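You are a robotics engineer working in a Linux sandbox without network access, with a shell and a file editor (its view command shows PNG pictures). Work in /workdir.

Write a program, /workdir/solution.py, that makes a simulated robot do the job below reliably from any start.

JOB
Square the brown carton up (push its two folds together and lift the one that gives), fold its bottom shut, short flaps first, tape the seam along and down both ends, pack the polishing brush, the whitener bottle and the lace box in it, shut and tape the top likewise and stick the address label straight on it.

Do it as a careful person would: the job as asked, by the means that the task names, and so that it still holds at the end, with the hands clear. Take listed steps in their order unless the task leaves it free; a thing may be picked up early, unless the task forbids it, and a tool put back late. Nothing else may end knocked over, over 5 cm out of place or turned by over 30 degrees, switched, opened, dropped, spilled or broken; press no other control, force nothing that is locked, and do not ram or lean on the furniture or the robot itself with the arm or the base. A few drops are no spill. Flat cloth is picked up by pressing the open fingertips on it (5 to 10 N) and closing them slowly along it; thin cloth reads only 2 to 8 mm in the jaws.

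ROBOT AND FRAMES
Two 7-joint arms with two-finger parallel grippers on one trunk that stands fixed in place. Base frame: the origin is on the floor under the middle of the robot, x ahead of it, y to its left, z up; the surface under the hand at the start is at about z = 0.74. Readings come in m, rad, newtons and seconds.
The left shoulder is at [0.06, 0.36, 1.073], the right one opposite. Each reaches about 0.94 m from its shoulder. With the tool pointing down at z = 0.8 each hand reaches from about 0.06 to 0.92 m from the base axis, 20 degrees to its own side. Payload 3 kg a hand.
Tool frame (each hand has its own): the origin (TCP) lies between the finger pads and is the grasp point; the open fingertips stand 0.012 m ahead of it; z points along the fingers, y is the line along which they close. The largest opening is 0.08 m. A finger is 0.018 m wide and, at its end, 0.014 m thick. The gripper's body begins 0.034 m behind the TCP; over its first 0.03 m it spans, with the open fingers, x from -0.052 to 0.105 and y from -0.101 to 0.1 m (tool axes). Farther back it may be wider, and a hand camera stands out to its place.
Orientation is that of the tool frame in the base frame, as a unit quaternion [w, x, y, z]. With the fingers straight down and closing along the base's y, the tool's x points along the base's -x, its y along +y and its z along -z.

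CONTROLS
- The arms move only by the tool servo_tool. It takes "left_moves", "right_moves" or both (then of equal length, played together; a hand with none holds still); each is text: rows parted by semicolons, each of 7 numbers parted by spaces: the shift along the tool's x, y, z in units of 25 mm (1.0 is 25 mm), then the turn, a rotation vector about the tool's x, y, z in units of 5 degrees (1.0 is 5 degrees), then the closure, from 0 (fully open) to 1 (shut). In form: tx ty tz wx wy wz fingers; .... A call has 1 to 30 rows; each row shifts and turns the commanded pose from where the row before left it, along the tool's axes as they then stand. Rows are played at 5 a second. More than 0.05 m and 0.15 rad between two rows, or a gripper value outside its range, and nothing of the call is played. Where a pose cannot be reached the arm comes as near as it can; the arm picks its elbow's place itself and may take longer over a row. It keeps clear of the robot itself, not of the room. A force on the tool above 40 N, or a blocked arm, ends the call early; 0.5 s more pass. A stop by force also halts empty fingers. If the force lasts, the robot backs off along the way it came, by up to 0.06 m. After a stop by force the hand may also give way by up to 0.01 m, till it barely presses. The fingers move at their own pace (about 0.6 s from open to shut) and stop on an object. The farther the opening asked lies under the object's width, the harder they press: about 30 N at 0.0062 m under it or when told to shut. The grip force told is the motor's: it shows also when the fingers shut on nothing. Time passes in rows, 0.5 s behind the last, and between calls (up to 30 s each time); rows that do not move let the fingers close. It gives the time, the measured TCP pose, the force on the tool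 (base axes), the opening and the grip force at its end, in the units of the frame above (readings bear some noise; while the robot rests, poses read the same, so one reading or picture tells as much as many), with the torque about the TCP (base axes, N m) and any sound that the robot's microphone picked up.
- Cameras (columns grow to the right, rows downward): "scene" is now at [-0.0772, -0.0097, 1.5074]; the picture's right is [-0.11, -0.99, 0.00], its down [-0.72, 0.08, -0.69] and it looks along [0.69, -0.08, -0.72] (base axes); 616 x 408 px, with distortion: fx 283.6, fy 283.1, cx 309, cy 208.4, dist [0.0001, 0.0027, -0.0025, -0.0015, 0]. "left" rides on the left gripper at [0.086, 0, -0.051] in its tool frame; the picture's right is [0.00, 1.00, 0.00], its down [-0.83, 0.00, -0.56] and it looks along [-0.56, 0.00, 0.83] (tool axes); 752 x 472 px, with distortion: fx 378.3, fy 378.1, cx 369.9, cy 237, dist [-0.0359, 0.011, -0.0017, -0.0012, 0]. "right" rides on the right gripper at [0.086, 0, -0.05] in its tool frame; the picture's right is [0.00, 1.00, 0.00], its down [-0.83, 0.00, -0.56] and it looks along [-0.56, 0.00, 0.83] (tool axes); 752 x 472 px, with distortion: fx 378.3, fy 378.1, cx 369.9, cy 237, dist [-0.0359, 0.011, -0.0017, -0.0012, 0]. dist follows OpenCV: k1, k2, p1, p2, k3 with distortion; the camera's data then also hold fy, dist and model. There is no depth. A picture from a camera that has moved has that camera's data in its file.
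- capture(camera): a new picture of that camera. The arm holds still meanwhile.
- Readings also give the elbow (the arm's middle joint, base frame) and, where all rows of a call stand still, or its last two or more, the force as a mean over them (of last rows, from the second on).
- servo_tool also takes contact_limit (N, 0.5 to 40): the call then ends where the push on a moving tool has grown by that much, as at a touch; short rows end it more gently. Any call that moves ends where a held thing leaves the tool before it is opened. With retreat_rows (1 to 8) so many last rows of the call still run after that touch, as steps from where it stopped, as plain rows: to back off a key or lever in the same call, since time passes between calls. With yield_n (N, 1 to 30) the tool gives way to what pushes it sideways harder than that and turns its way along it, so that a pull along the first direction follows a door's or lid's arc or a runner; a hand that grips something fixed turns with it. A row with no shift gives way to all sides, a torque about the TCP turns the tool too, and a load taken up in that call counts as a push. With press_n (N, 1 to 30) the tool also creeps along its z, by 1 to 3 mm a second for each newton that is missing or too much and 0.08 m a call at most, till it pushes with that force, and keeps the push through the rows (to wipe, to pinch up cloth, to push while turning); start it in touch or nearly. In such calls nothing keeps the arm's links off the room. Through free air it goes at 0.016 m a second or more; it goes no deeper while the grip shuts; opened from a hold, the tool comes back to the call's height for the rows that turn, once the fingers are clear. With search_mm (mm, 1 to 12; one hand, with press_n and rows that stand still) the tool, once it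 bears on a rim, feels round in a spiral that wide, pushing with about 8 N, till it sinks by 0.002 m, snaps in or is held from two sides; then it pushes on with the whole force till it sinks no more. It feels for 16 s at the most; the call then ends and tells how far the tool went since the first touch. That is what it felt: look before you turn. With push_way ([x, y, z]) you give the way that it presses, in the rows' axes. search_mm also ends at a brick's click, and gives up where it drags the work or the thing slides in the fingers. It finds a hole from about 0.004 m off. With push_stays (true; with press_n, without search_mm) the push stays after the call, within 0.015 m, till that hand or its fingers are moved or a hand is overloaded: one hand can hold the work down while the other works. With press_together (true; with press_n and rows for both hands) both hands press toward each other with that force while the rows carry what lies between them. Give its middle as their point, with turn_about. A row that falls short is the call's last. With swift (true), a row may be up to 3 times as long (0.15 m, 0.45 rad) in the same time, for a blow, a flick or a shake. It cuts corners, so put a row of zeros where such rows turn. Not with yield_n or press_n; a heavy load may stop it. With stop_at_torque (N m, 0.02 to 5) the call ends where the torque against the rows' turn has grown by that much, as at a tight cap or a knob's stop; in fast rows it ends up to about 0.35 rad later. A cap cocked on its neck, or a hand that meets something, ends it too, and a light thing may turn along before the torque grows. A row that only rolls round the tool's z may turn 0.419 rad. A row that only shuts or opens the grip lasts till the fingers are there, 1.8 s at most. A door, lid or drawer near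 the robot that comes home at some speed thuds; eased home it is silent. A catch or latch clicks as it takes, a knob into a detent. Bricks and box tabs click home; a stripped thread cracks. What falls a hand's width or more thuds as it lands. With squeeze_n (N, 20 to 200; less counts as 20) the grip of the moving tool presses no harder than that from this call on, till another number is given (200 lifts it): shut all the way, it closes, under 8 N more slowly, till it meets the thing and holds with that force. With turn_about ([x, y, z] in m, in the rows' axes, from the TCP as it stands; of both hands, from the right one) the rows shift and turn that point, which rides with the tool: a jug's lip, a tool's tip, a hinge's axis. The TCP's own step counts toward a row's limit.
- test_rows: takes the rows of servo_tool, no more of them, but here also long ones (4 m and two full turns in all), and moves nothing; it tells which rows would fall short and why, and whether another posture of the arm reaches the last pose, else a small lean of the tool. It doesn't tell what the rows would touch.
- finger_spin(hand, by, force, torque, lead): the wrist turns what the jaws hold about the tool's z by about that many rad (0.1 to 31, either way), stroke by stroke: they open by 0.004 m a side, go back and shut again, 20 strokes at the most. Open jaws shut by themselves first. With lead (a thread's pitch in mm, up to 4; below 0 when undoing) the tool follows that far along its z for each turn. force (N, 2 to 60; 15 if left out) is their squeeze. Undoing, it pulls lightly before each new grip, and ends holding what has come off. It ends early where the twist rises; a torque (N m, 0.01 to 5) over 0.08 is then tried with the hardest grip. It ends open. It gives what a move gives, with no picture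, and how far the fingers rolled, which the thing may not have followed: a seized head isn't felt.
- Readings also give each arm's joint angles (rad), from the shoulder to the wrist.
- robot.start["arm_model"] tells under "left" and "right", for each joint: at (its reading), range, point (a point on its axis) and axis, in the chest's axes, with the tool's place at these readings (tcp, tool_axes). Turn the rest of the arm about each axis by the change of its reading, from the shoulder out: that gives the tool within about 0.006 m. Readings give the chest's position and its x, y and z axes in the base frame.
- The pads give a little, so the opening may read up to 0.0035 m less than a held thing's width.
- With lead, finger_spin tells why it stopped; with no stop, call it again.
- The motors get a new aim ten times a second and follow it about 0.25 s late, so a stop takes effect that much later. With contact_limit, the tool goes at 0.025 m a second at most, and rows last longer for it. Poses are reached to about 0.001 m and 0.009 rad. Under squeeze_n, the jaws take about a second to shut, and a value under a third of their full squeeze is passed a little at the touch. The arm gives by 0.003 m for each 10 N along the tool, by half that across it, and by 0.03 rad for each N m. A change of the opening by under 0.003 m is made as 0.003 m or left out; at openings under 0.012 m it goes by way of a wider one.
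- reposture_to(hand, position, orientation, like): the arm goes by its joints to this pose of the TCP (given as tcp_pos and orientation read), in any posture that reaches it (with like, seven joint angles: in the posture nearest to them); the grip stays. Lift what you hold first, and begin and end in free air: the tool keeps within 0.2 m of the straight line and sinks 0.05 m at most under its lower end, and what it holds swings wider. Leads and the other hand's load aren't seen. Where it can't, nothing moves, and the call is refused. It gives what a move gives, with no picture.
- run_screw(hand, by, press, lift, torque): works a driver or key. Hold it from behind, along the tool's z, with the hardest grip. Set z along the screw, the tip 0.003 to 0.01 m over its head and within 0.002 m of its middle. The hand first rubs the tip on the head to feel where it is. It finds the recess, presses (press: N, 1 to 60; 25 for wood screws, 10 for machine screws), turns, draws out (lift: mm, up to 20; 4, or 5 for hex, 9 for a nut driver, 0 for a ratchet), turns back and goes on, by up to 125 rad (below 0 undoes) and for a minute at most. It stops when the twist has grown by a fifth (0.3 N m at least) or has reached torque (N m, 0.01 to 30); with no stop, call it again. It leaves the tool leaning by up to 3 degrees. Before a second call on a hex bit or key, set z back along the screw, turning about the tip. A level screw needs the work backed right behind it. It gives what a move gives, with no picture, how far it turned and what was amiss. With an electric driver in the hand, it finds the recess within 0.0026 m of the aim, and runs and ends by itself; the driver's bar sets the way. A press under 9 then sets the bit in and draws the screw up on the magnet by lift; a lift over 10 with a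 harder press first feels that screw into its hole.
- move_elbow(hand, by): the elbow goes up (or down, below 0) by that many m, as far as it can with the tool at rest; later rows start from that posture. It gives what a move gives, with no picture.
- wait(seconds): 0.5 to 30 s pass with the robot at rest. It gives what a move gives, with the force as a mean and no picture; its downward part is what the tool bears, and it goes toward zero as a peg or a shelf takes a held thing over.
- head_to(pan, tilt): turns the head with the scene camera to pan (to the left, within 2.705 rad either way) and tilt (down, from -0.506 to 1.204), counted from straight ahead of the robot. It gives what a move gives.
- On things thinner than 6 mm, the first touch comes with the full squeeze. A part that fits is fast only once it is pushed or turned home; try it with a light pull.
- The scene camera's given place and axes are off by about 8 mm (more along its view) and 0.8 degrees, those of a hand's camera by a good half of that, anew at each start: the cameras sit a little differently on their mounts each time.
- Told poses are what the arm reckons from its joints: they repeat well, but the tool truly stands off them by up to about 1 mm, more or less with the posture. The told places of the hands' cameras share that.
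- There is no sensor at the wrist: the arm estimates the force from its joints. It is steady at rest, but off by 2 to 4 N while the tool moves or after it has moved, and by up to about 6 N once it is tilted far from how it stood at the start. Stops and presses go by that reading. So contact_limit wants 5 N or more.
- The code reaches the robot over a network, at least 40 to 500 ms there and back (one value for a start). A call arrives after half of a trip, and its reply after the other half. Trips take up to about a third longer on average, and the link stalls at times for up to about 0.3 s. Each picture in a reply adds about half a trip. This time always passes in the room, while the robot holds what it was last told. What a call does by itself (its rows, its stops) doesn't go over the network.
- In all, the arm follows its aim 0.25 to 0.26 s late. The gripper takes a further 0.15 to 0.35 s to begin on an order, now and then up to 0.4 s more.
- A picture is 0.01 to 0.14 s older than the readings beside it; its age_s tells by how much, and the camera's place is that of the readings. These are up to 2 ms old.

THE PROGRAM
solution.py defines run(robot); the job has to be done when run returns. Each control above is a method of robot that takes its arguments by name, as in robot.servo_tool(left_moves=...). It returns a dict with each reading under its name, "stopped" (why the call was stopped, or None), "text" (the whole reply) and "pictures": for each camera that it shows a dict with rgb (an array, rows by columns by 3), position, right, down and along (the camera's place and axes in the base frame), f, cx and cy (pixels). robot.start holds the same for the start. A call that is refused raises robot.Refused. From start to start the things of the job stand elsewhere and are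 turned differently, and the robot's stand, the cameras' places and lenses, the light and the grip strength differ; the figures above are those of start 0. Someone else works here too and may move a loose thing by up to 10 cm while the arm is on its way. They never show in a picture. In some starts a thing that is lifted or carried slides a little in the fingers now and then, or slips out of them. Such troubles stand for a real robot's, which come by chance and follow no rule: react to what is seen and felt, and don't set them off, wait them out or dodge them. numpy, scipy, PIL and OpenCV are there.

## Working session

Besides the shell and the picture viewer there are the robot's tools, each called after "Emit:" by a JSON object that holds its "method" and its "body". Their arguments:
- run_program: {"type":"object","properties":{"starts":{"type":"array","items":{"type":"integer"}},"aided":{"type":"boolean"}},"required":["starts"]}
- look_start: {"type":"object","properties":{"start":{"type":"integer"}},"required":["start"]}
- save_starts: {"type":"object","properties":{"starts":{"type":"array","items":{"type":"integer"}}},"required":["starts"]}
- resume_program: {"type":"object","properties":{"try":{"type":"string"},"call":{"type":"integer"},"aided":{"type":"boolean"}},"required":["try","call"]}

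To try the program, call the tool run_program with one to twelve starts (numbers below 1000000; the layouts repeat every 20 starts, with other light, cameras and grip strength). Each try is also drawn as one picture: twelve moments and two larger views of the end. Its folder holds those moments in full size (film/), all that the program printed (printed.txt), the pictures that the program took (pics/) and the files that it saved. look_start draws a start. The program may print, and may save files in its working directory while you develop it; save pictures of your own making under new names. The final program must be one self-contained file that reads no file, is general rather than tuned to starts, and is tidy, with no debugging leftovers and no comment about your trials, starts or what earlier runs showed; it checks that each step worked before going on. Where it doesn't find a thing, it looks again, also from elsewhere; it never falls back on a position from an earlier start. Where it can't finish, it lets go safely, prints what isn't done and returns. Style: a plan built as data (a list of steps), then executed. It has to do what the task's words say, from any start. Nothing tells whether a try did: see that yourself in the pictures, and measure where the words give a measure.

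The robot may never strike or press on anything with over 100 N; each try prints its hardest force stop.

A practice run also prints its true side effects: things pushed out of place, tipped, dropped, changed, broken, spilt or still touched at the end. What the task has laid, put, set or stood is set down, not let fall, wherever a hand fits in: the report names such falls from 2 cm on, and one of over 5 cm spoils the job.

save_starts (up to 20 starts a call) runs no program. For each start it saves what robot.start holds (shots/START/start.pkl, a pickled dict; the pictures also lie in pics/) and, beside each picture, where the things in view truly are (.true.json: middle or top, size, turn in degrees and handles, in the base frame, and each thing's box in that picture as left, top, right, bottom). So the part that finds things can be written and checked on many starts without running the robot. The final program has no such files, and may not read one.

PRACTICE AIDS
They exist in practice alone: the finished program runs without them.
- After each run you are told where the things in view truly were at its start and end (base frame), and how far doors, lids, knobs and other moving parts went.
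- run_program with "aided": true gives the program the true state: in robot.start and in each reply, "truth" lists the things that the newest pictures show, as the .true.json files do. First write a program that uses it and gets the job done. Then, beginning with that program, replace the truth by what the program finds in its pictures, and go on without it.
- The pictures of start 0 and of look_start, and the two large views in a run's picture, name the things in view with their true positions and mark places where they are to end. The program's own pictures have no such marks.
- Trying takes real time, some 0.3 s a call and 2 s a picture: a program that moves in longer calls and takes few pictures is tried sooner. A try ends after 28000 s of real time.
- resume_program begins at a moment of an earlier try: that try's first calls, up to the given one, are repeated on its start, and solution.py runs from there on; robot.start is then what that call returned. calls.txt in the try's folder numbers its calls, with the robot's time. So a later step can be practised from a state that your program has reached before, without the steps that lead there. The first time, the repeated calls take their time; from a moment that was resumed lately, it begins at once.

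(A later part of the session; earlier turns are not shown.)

```bash
cd /workdir; cat parts/50_ways.py
```

```text
# ---------------------------------------------------------------- ways to set the carton up

def shut_tips(point, normal, R):
    """The pose in which the shut fingertips touch a surface at a point."""
    own = np.abs(normal @ R)
    return placed(point + normal * (0.009 * own[0] + 0.014 * own[1]), R, TIP * Z, 0.0)


def with_hover(poses, height, gap=None):
    """The poses, begun and ended from above."""
    return [shifted(poses[0], height * Z, gap), *poses, shifted(poses[-1], height * Z, gap)]


def glide(first, last, steps):
    """Cartons evenly spaced from after the first up to the last."""
    return [first.with_numbers(first.numbers() + (last.numbers() - first.numbers()) * k / steps)
            for k in range(1, steps + 1)]


def dragging_ways(path, hand=None):
    """Fingertips press on the flat carton and draw it along: each hand's near its own end, or one hand's in the middle."""
    end = {"left": -1, "right": 1, None: 0}[hand]
    ways = []
    for yaw, inward, nearer in itertools.product(range(0, 360, 45), (0, 0.05), (0, 0.07)):
        poses = [placed(c.middle + (0.14 * end - inward * (end or 1)) * c.along - nearer * c.across
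                        + (TABLE + 0.008 + 0.002 * end) * Z, tool_axes(-Z, heading(c.yaw + yaw)), TIP * Z, 0.0 if end else OPEN)
                 for c in path]
        ways.append(Way(with_hover(poses, 0.08), cost=2 * math.hypot(inward, nearer)))
    return ways


def opening_ways(carton, hand):
    """The fingertips' edges push the two folds together; the right one follows its fold up and back."""
    outward, lean = (-carton.along, 6) if hand == "left" else (carton.along, 8)
    R = tool_axes(leaning(outward, lean), -carton.along)
    poses = []
    for k, shear in enumerate((2, 2, 5, 8, 14, 21, 30, 40, 50, 60, 70, 80, 89, 75, 60, 45, 35, 25, 25)):
        squeeze = np.interp(k, (0, 1, 3, 6, 17, 18), (-0.012, 0.007, 0.0055, 0.001, 0.001, -0.011))
        fold = np.interp(shear, (2, 90), (0, 0.02)) - (LENGTH + WIDTH) / 2
        if hand == "left":
            stop = max(CARD * sin(shear), (CARD - 0.0612 * cos(shear)) / sin(shear) + 0.0368)
            along, up = fold - stop + squeeze, np.interp(k, (6, 9), (0.003, 0.006))
        else:
            along, up = fold + LENGTH + WIDTH * cos(shear) - squeeze, 0.003 + WIDTH * sin(shear)
        edge = vec(-0.009 if hand == "left" else 0.009, 0, TIP)
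        poses.append(placed(carton.middle + along * carton.along + (TABLE + up) * Z, R, edge, 0.0))
    return [Way(with_hover(poses, 0.11))]


def standing_ways(carton, goal):
    """One finger hooks under the upper layer's near flap; the hand tips the tube up, pinches it, lifts it and sets it down."""
    span = HEIGHT + 2 * FLAP
    pivot = carton.middle + carton.across * span / 2 + TABLE * Z
    lip = -carton.across * span + (CARD + WIDTH * sin(carton.shear)) * Z
    drag = goal.at(0, WIDTH * sin(goal.shear) / 2, FLAP) - (pivot + turn(-carton.along, 90) @ lip)
    ways = []
    for camera, pitch, skew, along in itertools.product((1, -1), (40, 50), (-15, 0, 30), (0, 0.05)):
        def hold(angle, gap, by=0.0 * Z):
            R = tool_axes(leaning(-carton.across, 90 - max(angle, pitch)), -camera * carton.along) @ turn(Y, skew)
            point = pivot + turn(-carton.along, angle) @ lip + along * carton.along + by
            return placed(point, R, vec(0, -camera * gap / 2, -0.016 + 0.0002 * abs(skew)), gap)

        poses = [hold(0, 0.05, by) for by in (0.1 * Z - 0.05 * carton.across, -0.01 * Z - 0.035 * carton.across, -0.01 * Z)]
        poses += [hold(angle, 0.05) for angle in (0, 10, 20, 28, 35)]
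        poses += [hold(35, gap) for gap in (0.04, 0.03, 0.02, 0.01, 0)]
        poses += [hold(35 + 55 * k, 0, k * (drag + 0.025 * Z)) for k in np.linspace(0, 1, 7)[1:]]
        poses += [hold(90, 0, drag)]
        poses += [poses[-1]._replace(gap=0.04), shifted(poses[-1], 0.08 * Z, 0.04)]
        ways.append(Way(poses, cost=0.01 * (pitch - 40) + 0.003 * abs(skew) + 2 * along))
    return ways


def pinching_ways(path, hand):
    """The hand pinches a short flap of the standing carton and goes along with it through a path."""
    lifts = [0] + [0.003] * (len(path) - 2) + [0]
    off_corner = np.interp(path[0].shear, (20, 50), (0.045, 0))
    ways = []
    for end, camera, (lean, height) in itertools.product((1, -1), (1, -1), ((0, 0.06), (16, 0.071))):
        poses = []
        for carton, lift in zip(path, lifts):
            run = heading(carton.yaw + carton.shear)
            point = carton.at(end * LENGTH / 2, 0, height + lift) + end * (cross(run, Z) * CARD / 2 - run * off_corner)
            poses.append(Pose(point, tool_axes(leaning(-camera * run, lean), camera * run), 0.0))
        poses = [poses[0]._replace(gap=0.04), *poses, poses[-1]._replace(gap=0.04)]
        ways.append(Way(with_hover(poses, 0.07), end if hand == "left" else -end, 0.015 * lean))
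    return ways


def caging_ways(path, hand):
    """The open fingers straddle a corner of a carton whose flaps are folded, and go along with it through a path."""
    ways = []
    for (end, side), (lean, camera) in itertools.product(itertools.product((1, -1), repeat=2), ((0, 1), (20, 1), (0, -1))):
        poses = []
        for carton, off in ((path[0], 0.016), *((carton, -0.002) for carton in path), (path[-1], 0.016)):
            out = unit(end * carton.along + side * carton.across)
            point = carton.at(end * (LENGTH / 2 + CARD), side * (WIDTH / 2 + CARD), -0.02) + (off - 0.035) * out
            poses.append(placed(point, tool_axes(leaning(out, lean), camera * out), vec(-0.009 * camera, 0, TIP), 0.07))
        if camera > 0 or path[0].shut:
            ways.append(Way(with_hover(poses, 0.08), (end + 2 * side) * (1 if hand == "left" else -1)))
    return ways


# ---------------------------------------------------------------- ways to pick things up

Grip = namedtuple("Grip", "point axes width")
ROLLER, ROLLER_RADIUS = vec(0.142, -0.0495, TABLE + 0.03), 0.012
GRIPS = {
    BOX: [Grip(vec(0.006 * camera, 0, TABLE + 0.021), tool_axes(-Z, camera * X), 0.048) for camera in (1, -1)],
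    BRUSH: [Grip(vec(-0.014 * camera, 0, TABLE + 0.029), tool_axes(-Z, camera * X), 0.042) for camera in (1, -1)],
    BOTTLE: [Grip((TABLE + 0.068) * Z, tool_axes(leaning(heading(a), 20), heading(a)), 0.028) for a in range(0, 360, 30)],
    FALLEN: [Grip(FALLEN_CAP + x * X, tool_axes(leaning(X, lean), camera * X), width)
             for x, lean, camera, width in ((0.002, 42, -1, 0.028), (0.002, 18, 1, 0.028), (-0.034, 0, 1, 0.04), (-0.034, 0, -1, 0.04))],
    GUN: [Grip(vec(x, -0.017, ROLLER[2]), tool_axes(leaning(-X, tilt), camera * X), 0.022)
          for x, tilt, camera in ((-0.034, 25, 1), (-0.032, 14, -1))],
}
SLIDES = {BOX: (0, 180, 30, 150, 210, 330, 60, 120, 240, 300, 90, 270), BRUSH: (0, 180, 20, 160, 200, 340), BOTTLE: ()}
BULKS = {
    BOX: [(x, 0, 0.015, 0.03) for x in (-0.02, 0.02)],
    BRUSH: [(x, 0, 0.019, 0.03) for x in (-0.04, 0, 0.04)],
    BOTTLE: [(0, 0, 0.025, 0.03)],
    FALLEN: [(-0.012, 0, 0.021, 0.03)],
    GUN: [*((0.036 + 0.028 * cos(a), 0.01 + 0.028 * sin(a), 0.03, 0.031) for a in range(0, 360, 60)),
          *((*ROLLER[:2], z, 0.013) for z in (0.015, 0.045)), (0.105, -0.028, 0.03, 0.026),
          *((x, -0.017, 0.03, 0.018) for x in (-0.08, -0.11, -0.138))],
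}


def load_of(name, grip):
    """Balls that cover a thing, in the axes of the tool that holds it."""
    balls = np.array(BULKS[name])
    return (balls[:, :3] + TABLE * Z - grip.point) @ grip.axes, balls[:, 3]


def stood_up(grip):
    """A grip on the fallen bottle, as a grip on the standing one."""
    tip = turn(Y, -90)
    return Grip(tip @ (grip.point - FALLEN_CAP) + (TABLE + 0.0635) * Z, tip @ grip.axes, grip.width)


def fetching_ways(pose, grips):
    """The hand comes down on a thing that stands at a pose."""
    holds = [Pose(posed(grip.point, pose), turn(Z, pose[2]) @ grip.axes, min(grip.width + 0.036, 0.072)) for grip in grips]
    return [Way([shifted(hold, 0.11 * Z), hold], note=grip) for hold, grip in zip(holds, grips)]


def gazing_ways(target, slant):
    """The hand's camera looks down on a point of the table."""
    return [Way([placed(vec(*target[:2], TABLE) - 0.42 * leaning(heading(a), slant),
                        tool_axes(leaning(heading(a), slant - 28), heading(a)), CAMERA, OPEN)]) for a in FULL_TURN]


def sliding_ways(top, by):
    """The shut fingers press on a thing's top and slide it along."""
    return [Way(with_hover([placed(point, tool_axes(-Z, heading(yaw)), TIP * Z, 0.0) for point in (top, top + by)], 0.08))
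            for yaw in FULL_TURN]


def tipping_ways(pose):
    """The fingers take the top of the tape roll, lean the gun over towards its plate and slide off."""
    pivot, ways = vec(0.03, 0.03, TABLE), []
    for camera, angle in itertools.product((1, -1), (45, 33)):
        leans = [turn(X, -angle * k) for k in (0, 0, 0.5, 1, 1)]
        poses = [Pose(posed(pivot + R @ vec(0, -0.03, 0.096), pose), turn(Z, pose[2]) @ R @ tool_axes(-Z, camera * X), gap)
                 for R, gap in zip(leans, (OPEN, 0, 0, 0, OPEN))]
        ways.append(Way(with_hover(poses + [shifted(poses[-1], -0.035 * poses[-1].R[:, 2])], 0.08), cost=0.02 * (45 - angle)))
    return ways


# ---------------------------------------------------------------- ways to shut and tape it

HANDOVER, RESUME = 6, 9
TOP_GIVE, WALL_PUSH, DROOP = 0.006, 6.5, 4


def short_flap_ways(carton, hand):
    """The open hand's inner finger folds a short flap in and down, then creases it against its wall."""
    line = [(-0.025, 0.125), (-0.025, 0.065), (-0.01, 0.065), (0.015, 0.055), (0.03, 0.04), (0.04, 0.02), (0.042, 0),
            (0.042, -0.038), (0.026, -0.038), (0.042, -0.038), (0.042, 0.02), (0.03, 0.125)]
    ways = []
    for end in (1, -1):
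        out = end * carton.along
        for side in (1, -1):
            R = tool_axes(-Z, side * carton.across * cos(20) + out * sin(20))
            inner = vec(0, -0.047 * np.sign(R[:, 1] @ out), TIP)
            poses = [placed(carton.at(end * (LENGTH / 2 - d), 0, z - 0.003), R, inner, OPEN) for d, z in line]
            ways.append(Way(poses, end if hand == "left" else -end))
    return ways


def long_flap_ways(carton, hand):
    """The shut fingers push a long flap over from outside, press it and lift off."""
    line = [(0, 0.125, 0.03), (0, 0.066, 0.03), (0, 0.066, 0.004), (15, 0.066, 0), (35, 0.06, 0), (60, 0.052, 0),
            (78, 0.045, 0), (92, 0.042, 0), (50, 0.052, 0.004), (25, 0.08, 0.02), (0, 0.125, 0.03)]
    ways = []
    for side in (1, -1):
        out = side * carton.across
        holds = [(tool_axes(leaning(out, lean), turn(Z, yaw) @ out), 0.004 * abs(lean - 20) + 0.003 * abs(yaw))
                 for lean in (0, 15, 30, 45) for yaw in (-30, 0, 30)]
        for end in (1, -1):
            for skew in (0, 30, 60):
                towards = end * carton.along * cos(skew) + out * sin(skew)
                holds.append((tool_axes(leaning(towards, 24), towards), 0.15))
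        for R, cost in holds:
            poses = []
            for angle, radius, off in line:
                normal = out * cos(angle) + Z * sin(angle)
                point = carton.at(0, side * WIDTH / 2, 0) + radius * (Z * cos(angle) - out * sin(angle))
                poses.append(shut_tips(point + normal * (CARD + off), normal, R))
            ways.append(Way(poses, side if hand == "left" else -side, cost))
    return ways


def tape_ways(carton, grip):
    """The gun's roller runs up one end wall, along the seam and down the other end wall, clearing the corners.

    The gun has drooped in the fingers, at most until its handle rests against the hand.
    """
    end, r = LENGTH / 2 + CARD, ROLLER_RADIUS
    wall, top = end + r - 0.012, r - TOP_GIVE
    ways = []
    for way in (1, -1):
        travel = way * carton.along
        for first, last, cost in ((-10, 66, 0), (3, 62, 0.1)):
            line = [(-end - 0.05, 0.04, first), (-end - 0.03, -0.058, first), (-wall, -0.058, first),
                    (-wall, r + 0.012, first), (-end + 0.008, top, first / 2), (-end + 0.004, top, first / 2),
                    (-0.06, top, 8), (-0.02, top, 16), (0.02, top, 24), (0.06, top - 0.001, 33),
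                    (end - 0.003, top - 0.001, 48), (end + 0.028, r, 50), (end + 0.028, -0.014, last),
                    (wall, -0.014, last), (wall, 0, last), (wall, -0.056, last),
                    (end + 0.035, -0.055, last), (end + 0.07, 0.06, 35)]
            poses = []
            for along, up, lean in line:
                x, y = leaning(travel, lean), leaning(travel, 90 + lean)
                axes = np.column_stack([x, y, cross(x, y)])
                roller = carton.at(way * along, 0, CARD + up)
                poses.append(Pose(roller + axes @ (grip.point - ROLLER), axes @ turn(Y, -DROOP) @ grip.axes, 0.0))
            ways.append(Way(poses, way, cost, grip))
    return ways


def holding_ways(carton, way):
    """At the seam's far end each fingertip takes a long flap down, closing in as the flap does."""
    ways = []
    for yaw, lean, camera in itertools.product((0, 12, -12, 24, -24), (0, 25, 45), (1, -1)):
        towards = way * heading(carton.yaw + yaw)
        R = tool_axes(leaning(towards, lean), camera * towards)
        ways.append(Way([placed(carton.at(way * (0.1 - 0.04 * abs(sin(yaw))), 0, up), R,
                                vec(camera * 0.009 * bool(lean), 0, TIP), gap)
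                         for up, gap in ((0.09, OPEN), (0.052, OPEN), (0.025, 0.063), (CARD, 0.058))], cost=0.005 * abs(yaw)))
    return ways


def steadying_ways(carton, way):
    """The shut fingers press on the top, behind the gun or beside its track."""
    ways = []
    for along, across in ((-0.05, 0), (-0.1, 0), (-0.1, 0.06), (-0.1, -0.06), (-0.04, 0.06), (0.03, -0.072)):
        for azimuth, (lean, camera) in itertools.product(range(0, 360, 45), ((20, 0), (20, 90), (45, 180))):
            R = tool_axes(leaning(heading(azimuth), lean), heading(azimuth + camera))
            pose = shut_tips(carton.at(way * along, way * across, CARD), Z, R)
            ways.append(Way([shifted(pose, up * Z) for up in (0.05, 0.015, 0)], cost=abs(along) + 5 * abs(across)))
    return ways


def inspecting_ways(carton, way):
    """The hand's camera looks at one end of the seam and the wall below it."""
    ways = []
    for yaw, slant, camera in itertools.product((0, 25, -25), (48, 36, 24), (1, -1)):
        out = way * heading(carton.yaw + yaw)
        eye = carton.at(way * 0.09, 0, 0) - 0.28 * leaning(out, slant)
        pose = placed(eye, tool_axes(leaning(out, slant - 30 * camera), camera * out), CAMERA, OPEN)
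        ways.append(Way([pose], cost=0.004 * abs(yaw) + 0.015 * (48 - slant)))
    return ways


def turning_line(carton, out):
    """Points on the axis that the carton is rolled about, beside one wall, with the roll that goes with each."""
    half = np.abs(carton.frame()[1].T @ out) @ (LENGTH / 2, WIDTH / 2, 0) + CARD
    before, after, clamp = RIM[BOTTOM_UP] - 0.072, TABLE + 0.075, -0.005
    line = [(0.035, before + 0.12, 0), (0.016, before, 0), (clamp, before, 0), (clamp, before + 0.03, 0)]
    line += [(clamp, 0.99, roll) for roll in range(0, 181, 30)]
    line += [(clamp, after + 0.02, 180), (clamp, after - 0.001, 180), (0.016, after, 180), (0.04, after + 0.1, 180)]
    return [(carton.middle + (half + off) * out + z * Z, roll) for off, z, roll in line]


def rolling_ways(carton, out):
    """The spread fingertips lie nearly flat on a wall, where alone they have a hold, and roll the carton over."""
    ways = []
    for sense, level in itertools.product((1, -1), (30, 90, 150)):
        poses = []
        for point, roll in turning_line(carton, out):
            lean = np.interp(roll, (level - 30, level + 30), (11, -11))
            R = turn(out, sense * roll) @ tool_axes(leaning(out, 90 - lean), -Z)
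            poses.append(placed(point + 0.009 * abs(sin(lean)) * out, R, TIP * Z, 0.05))
        ways.append(Way(poses))
    return ways


def backing_ways(carton, out):
    """The edge of the shut fingertips is the pivot on the opposite wall."""
    ways = []
    for (lean, camera), swivel in itertools.product(((42, -1), (26, -1), (26, 1)), (0, 35, -35, 65, -65)):
        R = turn(out, swivel) @ tool_axes(leaning(out, 90 - lean), camera * Z)
        ways.append(Way([placed(point - 0.006 * Z, R, vec(0.009 * camera, 0, TIP), 0.0)
                         for point, _ in turning_line(carton, out)], cost=0.002 * abs(swivel)))
    return ways


# ---------------------------------------------------------------- ways to pack it

ENTRY = [(0, 0.012, 0.259, 10, 0), (0, 0.012, 0.142, 10, 0), (0, 0.028, 0.138, 10, 0), (0.006, 0.027, 0.104, 5, 5)]
STOWAGE = {
    BOX: (-1, -1, [*ENTRY, (0.028, 0.0265, 0.064, 0, 18), (0.028, 0.0265, 0.047, 0, 18), (0.02, 0.0265, 0.04, 0, 11),
                   (0.02, 0.0265, 0.0315, 0, 11)]),
    BRUSH: (1, 1, [*ENTRY, (0.033, 0.0265, 0.064, 0, 18), (0.033, 0.0265, 0.049, 0, 18), (0.021, 0.0265, 0.043, 0, 11),
                   (0.021, 0.0265, 0.036, 0, 11)]),
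    BOTTLE: (-1, 1, [(0, 0.052, 0.294, -20, 0), (0, 0.052, 0.159, -20, 0), (0, 0.041, 0.149, -20, 0),
                     (0.022, 0.042, 0.124, -20, 7), (0.023, 0.045, 0.088, -20, 7), (0.018, 0.045, 0.083, -20, 0),
                     (0.018, 0.045, 0.073, -20, 0)]),
}


def stowing_ways(carton, name):
    """The hand barely fits the carton, so first one side of it and then the other passes the flaps' edges.

    The things end close together in the middle, where the short flaps do not sweep.
    """
    end, side, line = STOWAGE[name]
    poses = []
    for along, across, height, pitch, roll in line:
        R = turn(-end * carton.across, roll) @ tool_axes(leaning(side * carton.across, pitch), -side * carton.across)
        poses.append(Pose(carton.at(end * along, side * across, TABLE + height - RIM[UPRIGHT]), R, 0.0))
    return [Way(poses + [shifted(poses[-1], up * Z, GRIPS[name][0].width + 0.016) for up in (0.04, 0.19)])]


# ---------------------------------------------------------------- ways to label it

LABEL_LENGTH, LABEL_TAB = 0.114, 0.03
LABEL_LOAD = (np.array([(x, 0, z) for x in (-0.02, 0.02) for z in (0.04, 0.09)]), np.full(4, 0.025))


def by_the_tab(root, ahead, pitch, camera, gap):
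    """The pose in which the fingers have the label's tab between them, with the tab's root at a point."""
    return placed(root, tool_axes(leaning(-ahead, 90 - pitch), camera * cross(Z, ahead)), (TIP + 0.016) * Z, gap)


def peeling_ways(pose, camera):
    """The fingers take the tab that overhangs the feeder and draw it up and forward."""
    ahead = heading(pose[2])
    root = posed(vec(LABEL_TAB - LABEL_LENGTH / 2, 0, TABLE + 0.075), pose)
    line = [(-0.04, 0.08, 0.04), (-0.035, -0.006, 0.04), (0, -0.006, 0.04), (0, 0, 0.02), (0, 0, 0), (0.036, 0.073, 0),
            (0.036, 0.16, 0)]
    return [Way([by_the_tab(root + far * ahead + up * Z, ahead, 42, camera, gap) for far, up, gap in line])]


def laying_ways(carton, camera):
    """The hanging label's far end goes down first and the rest bends after it; then the fingers slide off the tab."""
    ways = []
    for way in (1, -1):
        ahead, end = way * carton.along, carton.at(way * LABEL_LENGTH / 2, -0.041, CARD + 0.002)
        line = [(40, 49, 0.06), (40, 49, 0.002), (43, 40, 0), (47, 30, 0), (52, 20, 0), (58, 11, 0)]
        poses = [by_the_tab(end + up * Z - (LABEL_LENGTH - LABEL_TAB) * leaning(-ahead, 90 - slope), ahead, pitch, camera, 0.0)
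                 for pitch, slope, up in line]
        poses += [shifted(poses[-1], up * Z - back * poses[-1].R[:, 2], 0.012) for up, back in ((0, 0), (0.002, 0.025), (0.06, 0.04))]
        ways.append(Way(poses))
    return ways


def dabbing_ways(carton, pose):
    """The shut fingers press the label down along its middle and at its corners. A stroke would drag the carton."""
    spots = [(x, 0) for x in (0, -0.023, -0.046, 0.023, 0.046)] + [(x, y) for x in (0.046, -0.046) for y in (0.022, -0.022)]
    ways = []
    for yaw, lean in itertools.product(range(0, 360, 90), (0, 25)):
        R = tool_axes(leaning(heading(pose[2] + yaw), lean), heading(pose[2] + yaw))
        poses = [shut_tips(posed(vec(x, y, RIM[carton.stance] + CARD), pose), Z, R) for x, y in spots]
        ways.append(Way(with_hover(poses, 0.07), cost=0.01 * lean))
    return ways
```

```bash
cd /workdir; awk '/^## 3 tape_seam/{n++} n==1' runs/083_start82/log.txt | cut -c1-260 | head -90; cat dev/z.py
```

```text
## 3 tape_seam
301.6 reposture_to {'hand': 'right'} l p[0.4001, 0.5199, 1.2197] F[-0.6, -0.7, 0.6] g0.0/28 r p[0.5378, -0.6136, 0.8804] F[0.9, 0.7, 0.1] g0.0/25  []
301.6 test_rows {'right_moves': 1} l pNone FNone g0.0/0 r pNone FNone g0.0/0  ['every row is in reach']
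303.5 servo_tool {'right_moves': 3} l p[0.4, 0.52, 1.2197] F[-0.6, -0.7, 0.6] g0.0/28 r p[0.5377, -0.6135, 0.8799] F[1.4, 1.3, 0.5] g58.2/0 T[0.01, 0.22, -0.15] []
303.5 capture {'camera': 'scene'}  [0.466, -0.091, 0.876] -138.0/90 RBF=93 BBF=50
303.5 capture {'camera': 'right'}  [0.466, -0.091, 0.876] -138.0/90 RBF=93 BBF=50
306.9 servo_tool {'right_moves': 4} l p[0.3998, 0.5201, 1.2197] F[-0.8, -0.9, 1.1] g0.0/28 r p[0.5376, -0.6126, 0.8257] F[0.9, 1.1, -0.9] g58.2/0 T[-0.24, 0.2, -0.12] []
310.0 servo_tool {'right_moves': 12, 'contact_limit': 10} l p[0.4, 0.52, 1.2197] F[-0.6, -0.8, 1.3] g0.0/28 r p[0.5379, -0.6131, 0.7694] F[1.0, 1.6, -0.1] g58.2/0 T[-0.15, -0.04, -0.05] []
312.5 servo_tool {'right_moves': 7, 'squeeze_n': 200} l p[0.4, 0.52, 1.2196] F[-0.4, -0.7, 1.2] g0.0/28 r p[0.5379, -0.613, 0.7693] F[-0.1, 2.1, 0.0] g22.1/36 T[-0.23, 0.22, -0.11] []
314.8 servo_tool {'right_moves': 8} l p[0.4001, 0.5198, 1.2197] F[-0.4, -0.6, 1.7] g0.0/28 r p[0.5371, -0.6132, 0.8794] F[0.4, 1.2, -4.6] g22.1/36 T[-0.29, 0.2, -0.1] []
317.1 reposture_to {'hand': 'right'} l p[0.4001, 0.52, 1.2199] F[-0.1, -0.1, 1.6] g0.0/28 r p[0.751, -0.5961, 0.9192] F[0.6, 2.4, -4.0] g22.1/36  []
318.9 reposture_to {'hand': 'right'} l p[0.4002, 0.5199, 1.2198] F[-0.1, -0.3, 1.1] g0.0/28 r p[0.7661, -0.4416, 1.2244] F[-2.0, 1.4, -3.2] g22.1/36  []
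320.7 reposture_to {'hand': 'right'} l p[0.3996, 0.5208, 1.2197] F[0.7, 0.3, 0.8] g0.0/28 r p[0.6374, -0.0362, 1.2665] F[-2.4, -0.2, -1.6] g22.1/36  []
322.2 reposture_to {'hand': 'right'} l p[0.3998, 0.5204, 1.2198] F[0.3, 0.6, 1.2] g0.0/28 r p[0.6703, -0.0295, 1.1442] F[-2.9, -1.6, -1.4] g22.1/36  []
322.2 test_rows {'right_moves': 17} l pNone FNone g0.0/0 r pNone FNone g0.0/0  ['every row is in reach']
322.2 capture {'camera': 'scene'}  [0.466, -0.091, 0.876] -138.0/90 LBF=94 FBF=48 LW=88 BBF=50 RBF=93 GUN [0.686, -0.018, 1.114] 86
325.6 servo_tool {'left_moves': 4} l p[0.4004, 0.52, 1.2198] F[0.5, 0.8, 1.2] g79.4/0 r p[0.6703, -0.0292, 1.1444] F[-2.5, -1.6, -1.6] g22.1/36 T[-0.49, -0.36, -0.54] []
328.1 reposture_to {'hand': 'left'} l p[0.4546, 0.2666, 1.2205] F[-0.4, 0.4, 1.1] g79.4/0 r p[0.6703, -0.0291, 1.1443] F[-3.7, -1.9, -0.6] g22.1/36  []
331.6 reposture_to {'hand': 'left'} l p[0.4538, -0.2189, 1.028] F[0.0, 0.4, 0.6] g79.4/0 r p[0.6703, -0.0291, 1.1444] F[-3.5, -1.7, -1.9] g22.1/36  []
331.6 test_rows {'left_moves': 3} l pNone FNone g0.0/0 r pNone FNone g0.0/0  ['every row is in reach']
332.9 servo_tool {'left_moves': 2} l p[0.4535, -0.22, 0.99] F[-1.2, 0.1, 0.9] g79.4/0 r p[0.6702, -0.0291, 1.1444] F[-3.7, -1.5, -1.5] g22.1/36 T[-0.51, -0.26, -0.61] []
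336.4 servo_tool {'left_moves': 14} l p[0.454, -0.2209, 0.9412] F[0.0, 0.0, 17.5] g57.0/0 r p[0.6701, -0.029, 1.1445] F[-3.5, -1.8, -1.7] g22.1/36 T[-0.52, -0.26, -0.61] []
338.3 servo_tool {'right_moves': 6} l p[0.454, -0.221, 0.9411] F[0.4, -1.0, 17.3] g57.0/0 r p[0.655, -0.0429, 1.0468] F[-3.7, -1.6, -1.1] g22.1/36 T[-0.46, -0.29, -0.63] []
339.9 servo_tool {'right_moves': 4} l p[0.454, -0.221, 0.9411] F[0.4, -0.5, 17.6] g57.0/0 r p[0.6481, -0.0486, 1.0462] F[-3.2, -2.0, -2.6] g22.1/37 T[-0.46, -0.09, -0.69] []
341.2 servo_tool {'right_moves': 3} l p[0.454, -0.221, 0.9411] F[0.4, -0.7, 17.6] g57.0/0 r p[0.644, -0.0522, 1.0464] F[-3.8, -0.9, -1.7] g22.1/35 T[-0.57, -0.08, -0.62] []
342.3 servo_tool {'right_moves': 2} l p[0.454, -0.221, 0.9411] F[0.5, -0.6, 17.5] g57.0/0 r p[0.6424, -0.0537, 1.0467] F[-3.6, -0.9, -0.9] g22.1/36 T[-0.69, -0.15, -0.54] []
343.4 servo_tool {'right_moves': 2} l p[0.454, -0.221, 0.9411] F[0.4, -0.8, 17.5] g57.0/0 r p[0.6401, -0.0544, 1.0465] F[-2.6, -0.8, -1.0] g22.1/36 T[-0.52, -0.21, -0.47] []
344.4 servo_tool {'right_moves': 2} l p[0.454, -0.221, 0.9411] F[0.6, -0.5, 17.5] g57.0/0 r p[0.6394, -0.0558, 1.0466] F[-1.2, 0.0, -1.8] g22.1/36 T[-0.18, -0.4, -0.51] []
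345.5 servo_tool {'right_moves': 2} l p[0.4539, -0.2212, 0.9411] F[0.1, -1.0, 17.7] g57.0/0 r p[0.638, -0.0564, 1.0466] F[-0.6, 0.6, -1.6] g22.1/36 T[-0.07, -0.67, -0.51] []
346.6 servo_tool {'right_moves': 2} l p[0.4538, -0.2212, 0.9411] F[-0.2, -0.9, 17.9] g57.0/0 r p[0.6369, -0.0579, 1.0465] F[0.4, 1.3, -1.4] g22.1/36 T[0.07, -0.81, -0.52] []
347.7 servo_tool {'right_moves': 2} l p[0.4536, -0.2214, 0.9412] F[-0.3, -1.5, 17.7] g57.0/0 r p[0.6355, -0.0588, 1.047] F[0.7, 1.9, -1.1] g22.1/35 T[0.16, -0.93, -0.53] []
348.8 servo_tool {'right_moves': 2} l p[0.4536, -0.2214, 0.9412] F[-0.4, -1.5, 17.8] g57.0/0 r p[0.6341, -0.0598, 1.0467] F[0.7, 2.2, -0.7] g22.1/36 T[0.23, -1.09, -0.52] []
353.1 servo_tool {'right_moves': 18} l p[0.454, -0.2211, 0.9411] F[-0.1, -1.0, 17.5] g57.0/0 r p[0.6321, -0.0618, 1.1285] F[-3.3, -2.4, -1.7] g22.1/36 T[-0.37, -0.2, -0.57] ['heard: rip, rip']
354.2 servo_tool {'right_moves': 2} l p[0.454, -0.2211, 0.9411] F[0.0, -1.1, 17.5] g57.0/0 r p[0.6294, -0.0647, 1.1262] F[-3.8, -2.4, -0.8] g22.1/36 T[-0.51, -0.21, -0.63] []
355.7 servo_tool {'right_moves': 4} l p[0.454, -0.2211, 0.9411] F[-0.2, -1.0, 17.6] g57.0/0 r p[0.6294, -0.064, 1.1232] F[-3.4, -2.6, -0.7] g22.1/36 T[-0.49, -0.19, -0.65] []
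357.2 servo_tool {'right_moves': 4} l p[0.454, -0.2211, 0.9411] F[0.0, -1.0, 17.4] g57.0/0 r p[0.6297, -0.0646, 1.1194] F[-3.7, -2.6, -1.4] g22.1/36 T[-0.47, -0.12, -0.58] []
358.7 servo_tool {'right_moves': 4} l p[0.454, -0.2211, 0.9411] F[-0.2, -1.1, 17.6] g57.0/0 r p[0.6301, -0.064, 1.1167] F[-4.4, -1.9, -1.7] g22.1/36 T[-0.4, -0.03, -0.69] []
360.2 servo_tool {'right_moves': 4} l p[0.454, -0.2211, 0.9411] F[0.2, -1.2, 17.4] g57.0/0 r p[0.6301, -0.0641, 1.1153] F[-4.0, -1.4, 5.2] g22.1/36 T[-0.44, 0.04, -0.74] []
363.3 servo_tool {'right_moves': 12} l p[0.4539, -0.2209, 0.9411] F[0.3, -0.7, 16.9] g57.0/0 r p[0.5743, -0.1134, 1.1171] F[0.0, -0.6, 15.8] g22.1/36 T[-0.02, -0.18, -0.24] ['heard: rip']
365.8 servo_tool {'left_moves': 5} l p[0.4535, -0.2198, 1.0275] F[0.5, 0.0, 0.9] g80.0/0 r p[0.5742, -0.1133, 1.1171] F[-0.5, -0.2, 16.7] g22.1/36 T[-0.02, -0.13, -0.22] []
367.2 reposture_to {'hand': 'left'} l p[0.4238, -0.1508, 1.0324] F[0.5, -0.8, 0.4] g80.0/0 r p[0.5741, -0.1133, 1.1171] F[-1.2, -1.2, 16.7] g22.1/36  ['heard: rip']
369.8 reposture_to {'hand': 'left'} l p[0.4644, 0.213, 1.244] F[-0.6, 0.3, 1.0] g80.0/0 r p[0.5741, -0.1133, 1.1171] F[-2.9, -0.8, 17.3] g22.1/36  []
371.6 reposture_to {'hand': 'left'} l p[0.3995, 0.5201, 1.2201] F[-0.4, -0.6, 1.8] g80.0/0 r p[0.5741, -0.1132, 1.117] F[-2.6, -2.0, 17.5] g22.1/36  []
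377.8 servo_tool {'right_moves': 27} l p[0.4001, 0.5201, 1.2199] F[-0.7, -1.0, 0.9] g80.0/0 r p[0.4278, -0.2428, 1.1009] F[-2.2, 0.9, 9.8] g22.1/36 T[0.06, -0.89, -0.52] ['heard: rip, rip, rip']
380.3 servo_tool {'left_moves': 4} l p[0.4003, 0.5198, 1.2199] F[-1.0, -1.0, 1.3] g0.0/28 r p[0.4277, -0.2429, 1.101] F[-2.6, 0.6, 10.2] g22.1/36 T[0.04, -0.87, -0.52] []
382.8 reposture_to {'hand': 'left'} l p[0.6032, 0.2462, 1.1382] F[-0.1, -0.2, 1.5] g0.0/28 r p[0.427, -0.2433, 1.1009] F[-3.0, -0.6, 14.0] g22.1/36  []
384.5 reposture_to {'hand': 'left'} l p[0.5592, -0.1217, 0.9937] F[0.8, 0.0, 1.4] g0.0/28 r p[0.4268, -0.2438, 1.1007] F[-3.0, 0.0, 13.5] g22.1/36  []
384.5 test_rows {'left_moves': 2} l pNone FNone g0.0/0 r pNone FNone g0.0/0  ['every row is in reach']
386.7 servo_tool {'left_moves': 2} l p[0.5598, -0.1215, 0.9586] F[1.7, 0.3, 2.3] g0.0/28 r p[0.4269, -0.2433, 1.1008] F[-2.6, -0.5, 13.9] g22.1/36 T[-0.12, -0.88, -0.48] []
388.6 servo_tool {'left_moves': 6} l p[0.5603, -0.123, 0.9427] F[-0.5, 1.0, 18.4] g0.0/28 r p[0.427, -0.2435, 1.1008] F[-2.0, -0.6, 13.7] g22.1/36 T[-0.21, -0.97, -0.5] []
394.4 servo_tool {'right_moves': 26} l p[0.5604, -0.123, 0.9427] F[-0.1, 0.6, 18.6] g0.0/28 r p[0.3033, -0.3502, 1.0251] F[-2.5, -1.5, -0.6] g22.1/36 T[-0.8, -0.2, -0.44] ['heard: rip, rip']
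395.7 servo_tool {'right_moves': 3} l p[0.5604, -0.123, 0.9427] F[0.3, -0.2, 18.3] g0.0/28 r p[0.3087, -0.3461, 1.0252] F[-2.5, -1.0, -1.5] g22.1/36 T[-0.77, -0.2, -0.4] []
397.0 servo_tool {'right_moves': 3} l p[0.5604, -0.123, 0.9427] F[0.2, -0.3, 18.3] g0.0/28 r p[0.3135, -0.3422, 1.0248] F[-2.4, -1.8, -1.6] g22.1/36 T[-0.7, -0.09, -0.54] []
398.1 servo_tool {'right_moves': 2} l p[0.5604, -0.123, 0.9427] F[0.1, -0.1, 18.6] g0.0/28 r p[0.315, -0.3409, 1.0249] F[-3.2, -1.6, -1.7] g22.1/36 T[-0.67, -0.04, -0.58] []
399.2 servo_tool {'right_moves': 2} l p[0.5604, -0.123, 0.9427] F[0.3, -0.5, 18.2] g0.0/28 r p[0.3163, -0.3394, 1.0247] F[-4.2, -2.9, -1.6] g22.1/36 T[-0.71, 0.03, -0.54] []
400.3 servo_tool {'right_moves': 2} l p[0.5604, -0.123, 0.9427] F[0.4, -0.2, 18.2] g0.0/28 r p[0.3173, -0.3386, 1.0254] F[-7.0, -4.9, -1.1] g22.1/36 T[-0.97, 0.3, -0.45] ['heard: rip']
401.4 servo_tool {'right_moves': 2} l p[0.5606, -0.123, 0.9427] F[0.8, -0.4, 18.0] g0.0/28 r p[0.3182, -0.3381, 1.0246] F[-7.7, -5.6, -0.3] g22.1/36 T[-1.2, 0.37, -0.46] []
402.5 servo_tool {'right_moves': 2} l p[0.5614, -0.1224, 0.9429] F[1.7, 0.3, 17.8] g0.0/28 r p[0.3198, -0.337, 1.0253] F[-8.1, -6.7, -0.4] g22.1/36 T[-1.19, 0.46, -0.47] []
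406.4 servo_tool {'right_moves': 16} l p[0.5615, -0.1222, 0.9429] F[1.8, 0.7, 17.8] g0.0/28 r p[0.3207, -0.3354, 0.983] F[-7.7, -5.3, -0.6] g22.4/36 T[-1.14, 0.44, -0.32] ['heard: rip']
409.5 servo_tool {'right_moves': 11} l p[0.5615, -0.1221, 0.9429] F[0.8, 1.3, 18.1] g0.0/28 r p[0.3214, -0.3347, 1.1505] F[-2.5, -1.7, -1.3] g22.1/36 T[-0.63, -0.23, -0.57] ['heard: snap']
410.8 servo_tool {'left_moves': 3} l p[0.5597, -0.122, 0.9933] F[1.0, -1.2, 1.5] g0.0/28 r p[0.3217, -0.3347, 1.15] F[-3.2, -1.6, -1.1] g22.1/36 T[-0.64, -0.27, -0.6] []
413.1 reposture_to {'hand': 'right'} l p[0.5599, -0.122, 0.9934] F[0.6, -1.3, 1.8] g0.0/28 r p[0.4434, -0.4719, 0.9841] F[-1.5, 0.5, -4.1] g22.1/37  []
415.4 reposture_to {'hand': 'right'} l p[0.5599, -0.1219, 0.9935] F[0.5, -0.6, 1.1] g0.0/28 r p[0.5378, -0.6133, 0.88] F[0.6, 0.0, -5.4] g22.1/36  []
417.9 reposture_to {'hand': 'left'} l p[0.6035, 0.2453, 1.1379] F[0.5, 0.4, 2.1] g0.0/28 r p[0.5376, -0.6133, 0.8799] F[1.0, 1.1, -5.4] g22.1/36  []
419.6 reposture_to {'hand': 'left'} l p[0.3997, 0.5196, 1.2194] F[-0.3, 0.2, 1.9] g0.0/28 r p[0.5375, -0.6129, 0.8797] F[1.5, 0.2, -5.1] g22.1/36  []
419.6 test_rows {'right_moves': 1} l pNone FNone g0.0/0 r pNone FNone g0.0/0  ['every row is in reach']
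421.5 servo_tool {'right_moves': 5} l p[0.3995, 0.5192, 1.2199] F[-0.3, 0.2, 1.8] g0.0/28 r p[0.5367, -0.6134, 0.7893] F[1.8, 0.0, -5.2] g22.1/36 T[-0.08, 0.54, -0.04] []
422.8 servo_tool {'right_moves': 3} l p[0.3996, 0.5191, 1.2199] F[-0.2, 0.1, 1.9] g0.0/29 r p[0.5371, -0.6135, 0.7769] F[1.2, 0.6, -5.3] g22.1/36 T[-0.14, 0.41, 0.06] []
424.9 servo_tool {'right_moves': 7} l p[0.3997, 0.5191, 1.2199] F[-0.2, 0.1, 1.8] g0.0/28 r p[0.5372, -0.6134, 0.7699] F[-0.2, 0.7, -5.1] g22.1/36 T[-0.24, 0.23, -0.05] []
426.8 servo_tool {'right_moves': 4} l p[0.3996, 0.5192, 1.2199] F[-0.7, 0.1, 1.7] g0.0/28 r p[0.537, -0.6134, 0.7698] F[0.5, 0.5, -0.1] g57.9/0 T[-0.18, 0.06, -0.01] []
428.5 servo_tool {'right_moves': 5} l p[0.3997, 0.5191, 1.2198] F[-0.8, 0.1, 1.2] g0.0/29 r p[0.537, -0.6133, 0.8796] F[1.6, 0.9, -1.3] g57.9/0 T[-0.17, 0.05, -0.08] []
431.1 reposture_to {'hand': 'right'} l p[0.4, 0.5189, 1.2198] F[-0.7, 0.0, 0.8] g0.0/28 r p[0.4001, -0.5199, 1.2197] F[1.3, -1.7, -0.9] g57.9/0  []
431.1 capture {'camera': 'scene'}  [0.467, -0.093, 0.876] -138.0/90 RBF=93
434.6 reposture_to {'hand': 'right'} l p[0.3999, 0.519, 1.2199] F[-1.4, -0.1, 0.6] g0.0/28 r p[0.4116, -0.3231, 1.0918] F[1.4, 1.8, 0.0] g57.9/0  []
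434.6 capture {'camera': 'right'}  [0.467, -0.093, 0.876] -138.0/90 RBF=93 BBF=90 FBF=90 LBF=96 LW=88
437.4 reposture_to {'hand': 'right'} l p[0.3997, 0.5191, 1.2198] F[-0.8, -0.1, 0.2] g0.0/28 r p[0.3997, -0.5199, 1.2204] F[0.5, -0.1, -1.5] g57.9/0  []
440.0 reposture_to {'hand': 'left'} l p[0.6337, -0.001, 1.0915] F[1.4, -0.2, 1.8] g0.0/29 r p[0.3998, -0.5203, 1.2199] F[0.4, -0.2, -2.2] g57.9/0  []
440.0 capture {'camera': 'left'}  [0.467, -0.093, 0.876] -138.0/90 LBF=96 LW=88 FBF=90 BBF=90 RBF=93
FAILED 3 tape_seam t=440 Trouble('the tape does not hold the seam') ['tape_seam:2272']
440.0 capture {'camera': 'scene'}  [0.467, -0.093, 0.876] -138.0/90 LBF=96 LW=88 FBF=90 BBF=90 RBF=93
#= 3 tape_seam t=440 real 219 cpu 4 bottom up 0.5225 -0.1610 yaw -138.2 sh 90.0 fl [90. 90. 90. 90.] | [0.467, -0.093, 0.876] -138.0/90 LBF=96 LW=88 FBF=90 BBF=90 RBF=93 
441.7 servo_tool {'left_moves': 1, 'right_moves': 1} l p[0.6335, 0.0001, 1.0913] F[0.9, -0.5, 2.4] g0.0/28 r p[0.4003, -0.5199, 1.2198] F[0.4, -0.2, -2.3] g57.9/0 T[-0.08, -0.09, -0.14] []
443.4 wait {'seconds': 1} l p[0.6335, 0.0001, 1.0913] F[0.9, -0.5, 2.4] g0.0/28 r p[0.4003, -0.5199, 1.2198] F[0.5, -0.3, -2.2] g57.9/0  []
446.0 reposture_to {'hand': 'left'} l p[0.3994, 0.5195, 1.2196] F[2.0, -1.4, 1.8] g0.0/28 r p[0.4004, -0.5198, 1.2197] F[0.3, 0.1, 0.0] g57.9/0  []
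446.0 capture {'camera': 'scene'}  [0.467, -0.093, 0.876] -138.0/90 RBF=93
## 3 need
#= 3 need t=446 real 0 cpu 0 bottom up 0.5222 -0.1610 yaw -138.2 sh 90.0 fl [90. 90. 90. 90.] | [0.467, -0.093, 0.876] -138.0/90 RBF=93 
## 3 make_room
#= 3 make_room t=446 real 1 cpu 1 bottom up 0.5222 -0.1610 yaw -138.2 sh 90.0 fl [90. 90. 90. 90.] | [0.467, -0.093, 0.876] -138.0/90 RBF=93 
import sys,glob,os
from PIL import Image
# z.py RUN:START:TIME[h][:l,t,r,b] ... the picture nearest to a robot time (h: hand cameras only, s: scene only)
if os.path.exists('/workdir/my/m.png'): os.remove('/workdir/my/m.png')
ims=[]
for a in sys.argv[1:]:
    r,s,n,*box=a.split(':'); d=f'/workdir/runs/{r}_start{s}'; caps=[float(l.split()[0]) for l in open(d+'/log.txt') if l[0].isdigit() and ' capture ' in l[:18]]; T=dict(zip(sorted(int(os.path.basename(f).split('_')[0]) for f in glob.glob(d+'/pics/*.png'))[::-1],caps[::-1]))
    fs=[f for f in glob.glob(d+'/pics/*.png') if n[-1] not in 'hs' or ('scene' in f)==(n[-1]=='s')]; t=lambda f:T.get(int(os.path.basename(f).split('_')[0]),0)
    f=min(fs,key=lambda f:abs(t(f)-float(n.rstrip('hs'))))
    im=Image.open(f).convert('RGB'); print(f.split('/')[-1],t(f),end='; ')
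    if 'scene' not in f: im=im.rotate(180)
    if box: im=im.crop(tuple(map(int,box[0].split(','))))
    s=min(560/im.width,370/im.height); ims.append(im.resize((int(im.width*s),int(im.height*s)),Image.LANCZOS))
W=Image.new('RGB',(560*min(2,len(ims)),370*((len(ims)+1)//2)))
for k,im in enumerate(ims): W.paste(im,(560*(k%2),370*(k//2)))
W.save('/workdir/my/m.png')
```

```bash
cd /workdir; python3 dev/z.py 083:82:434.6h 083:82:440h 083:91:479h 083:95:489h 083:99:562h 083:82:1322h
```

```text
238_right.png 434.6; 241_left.png 440.0; 244_left.png 478.8; 273_right.png 500.9; 302_right.png 633.8; 735_left.png 1321.5; 
```

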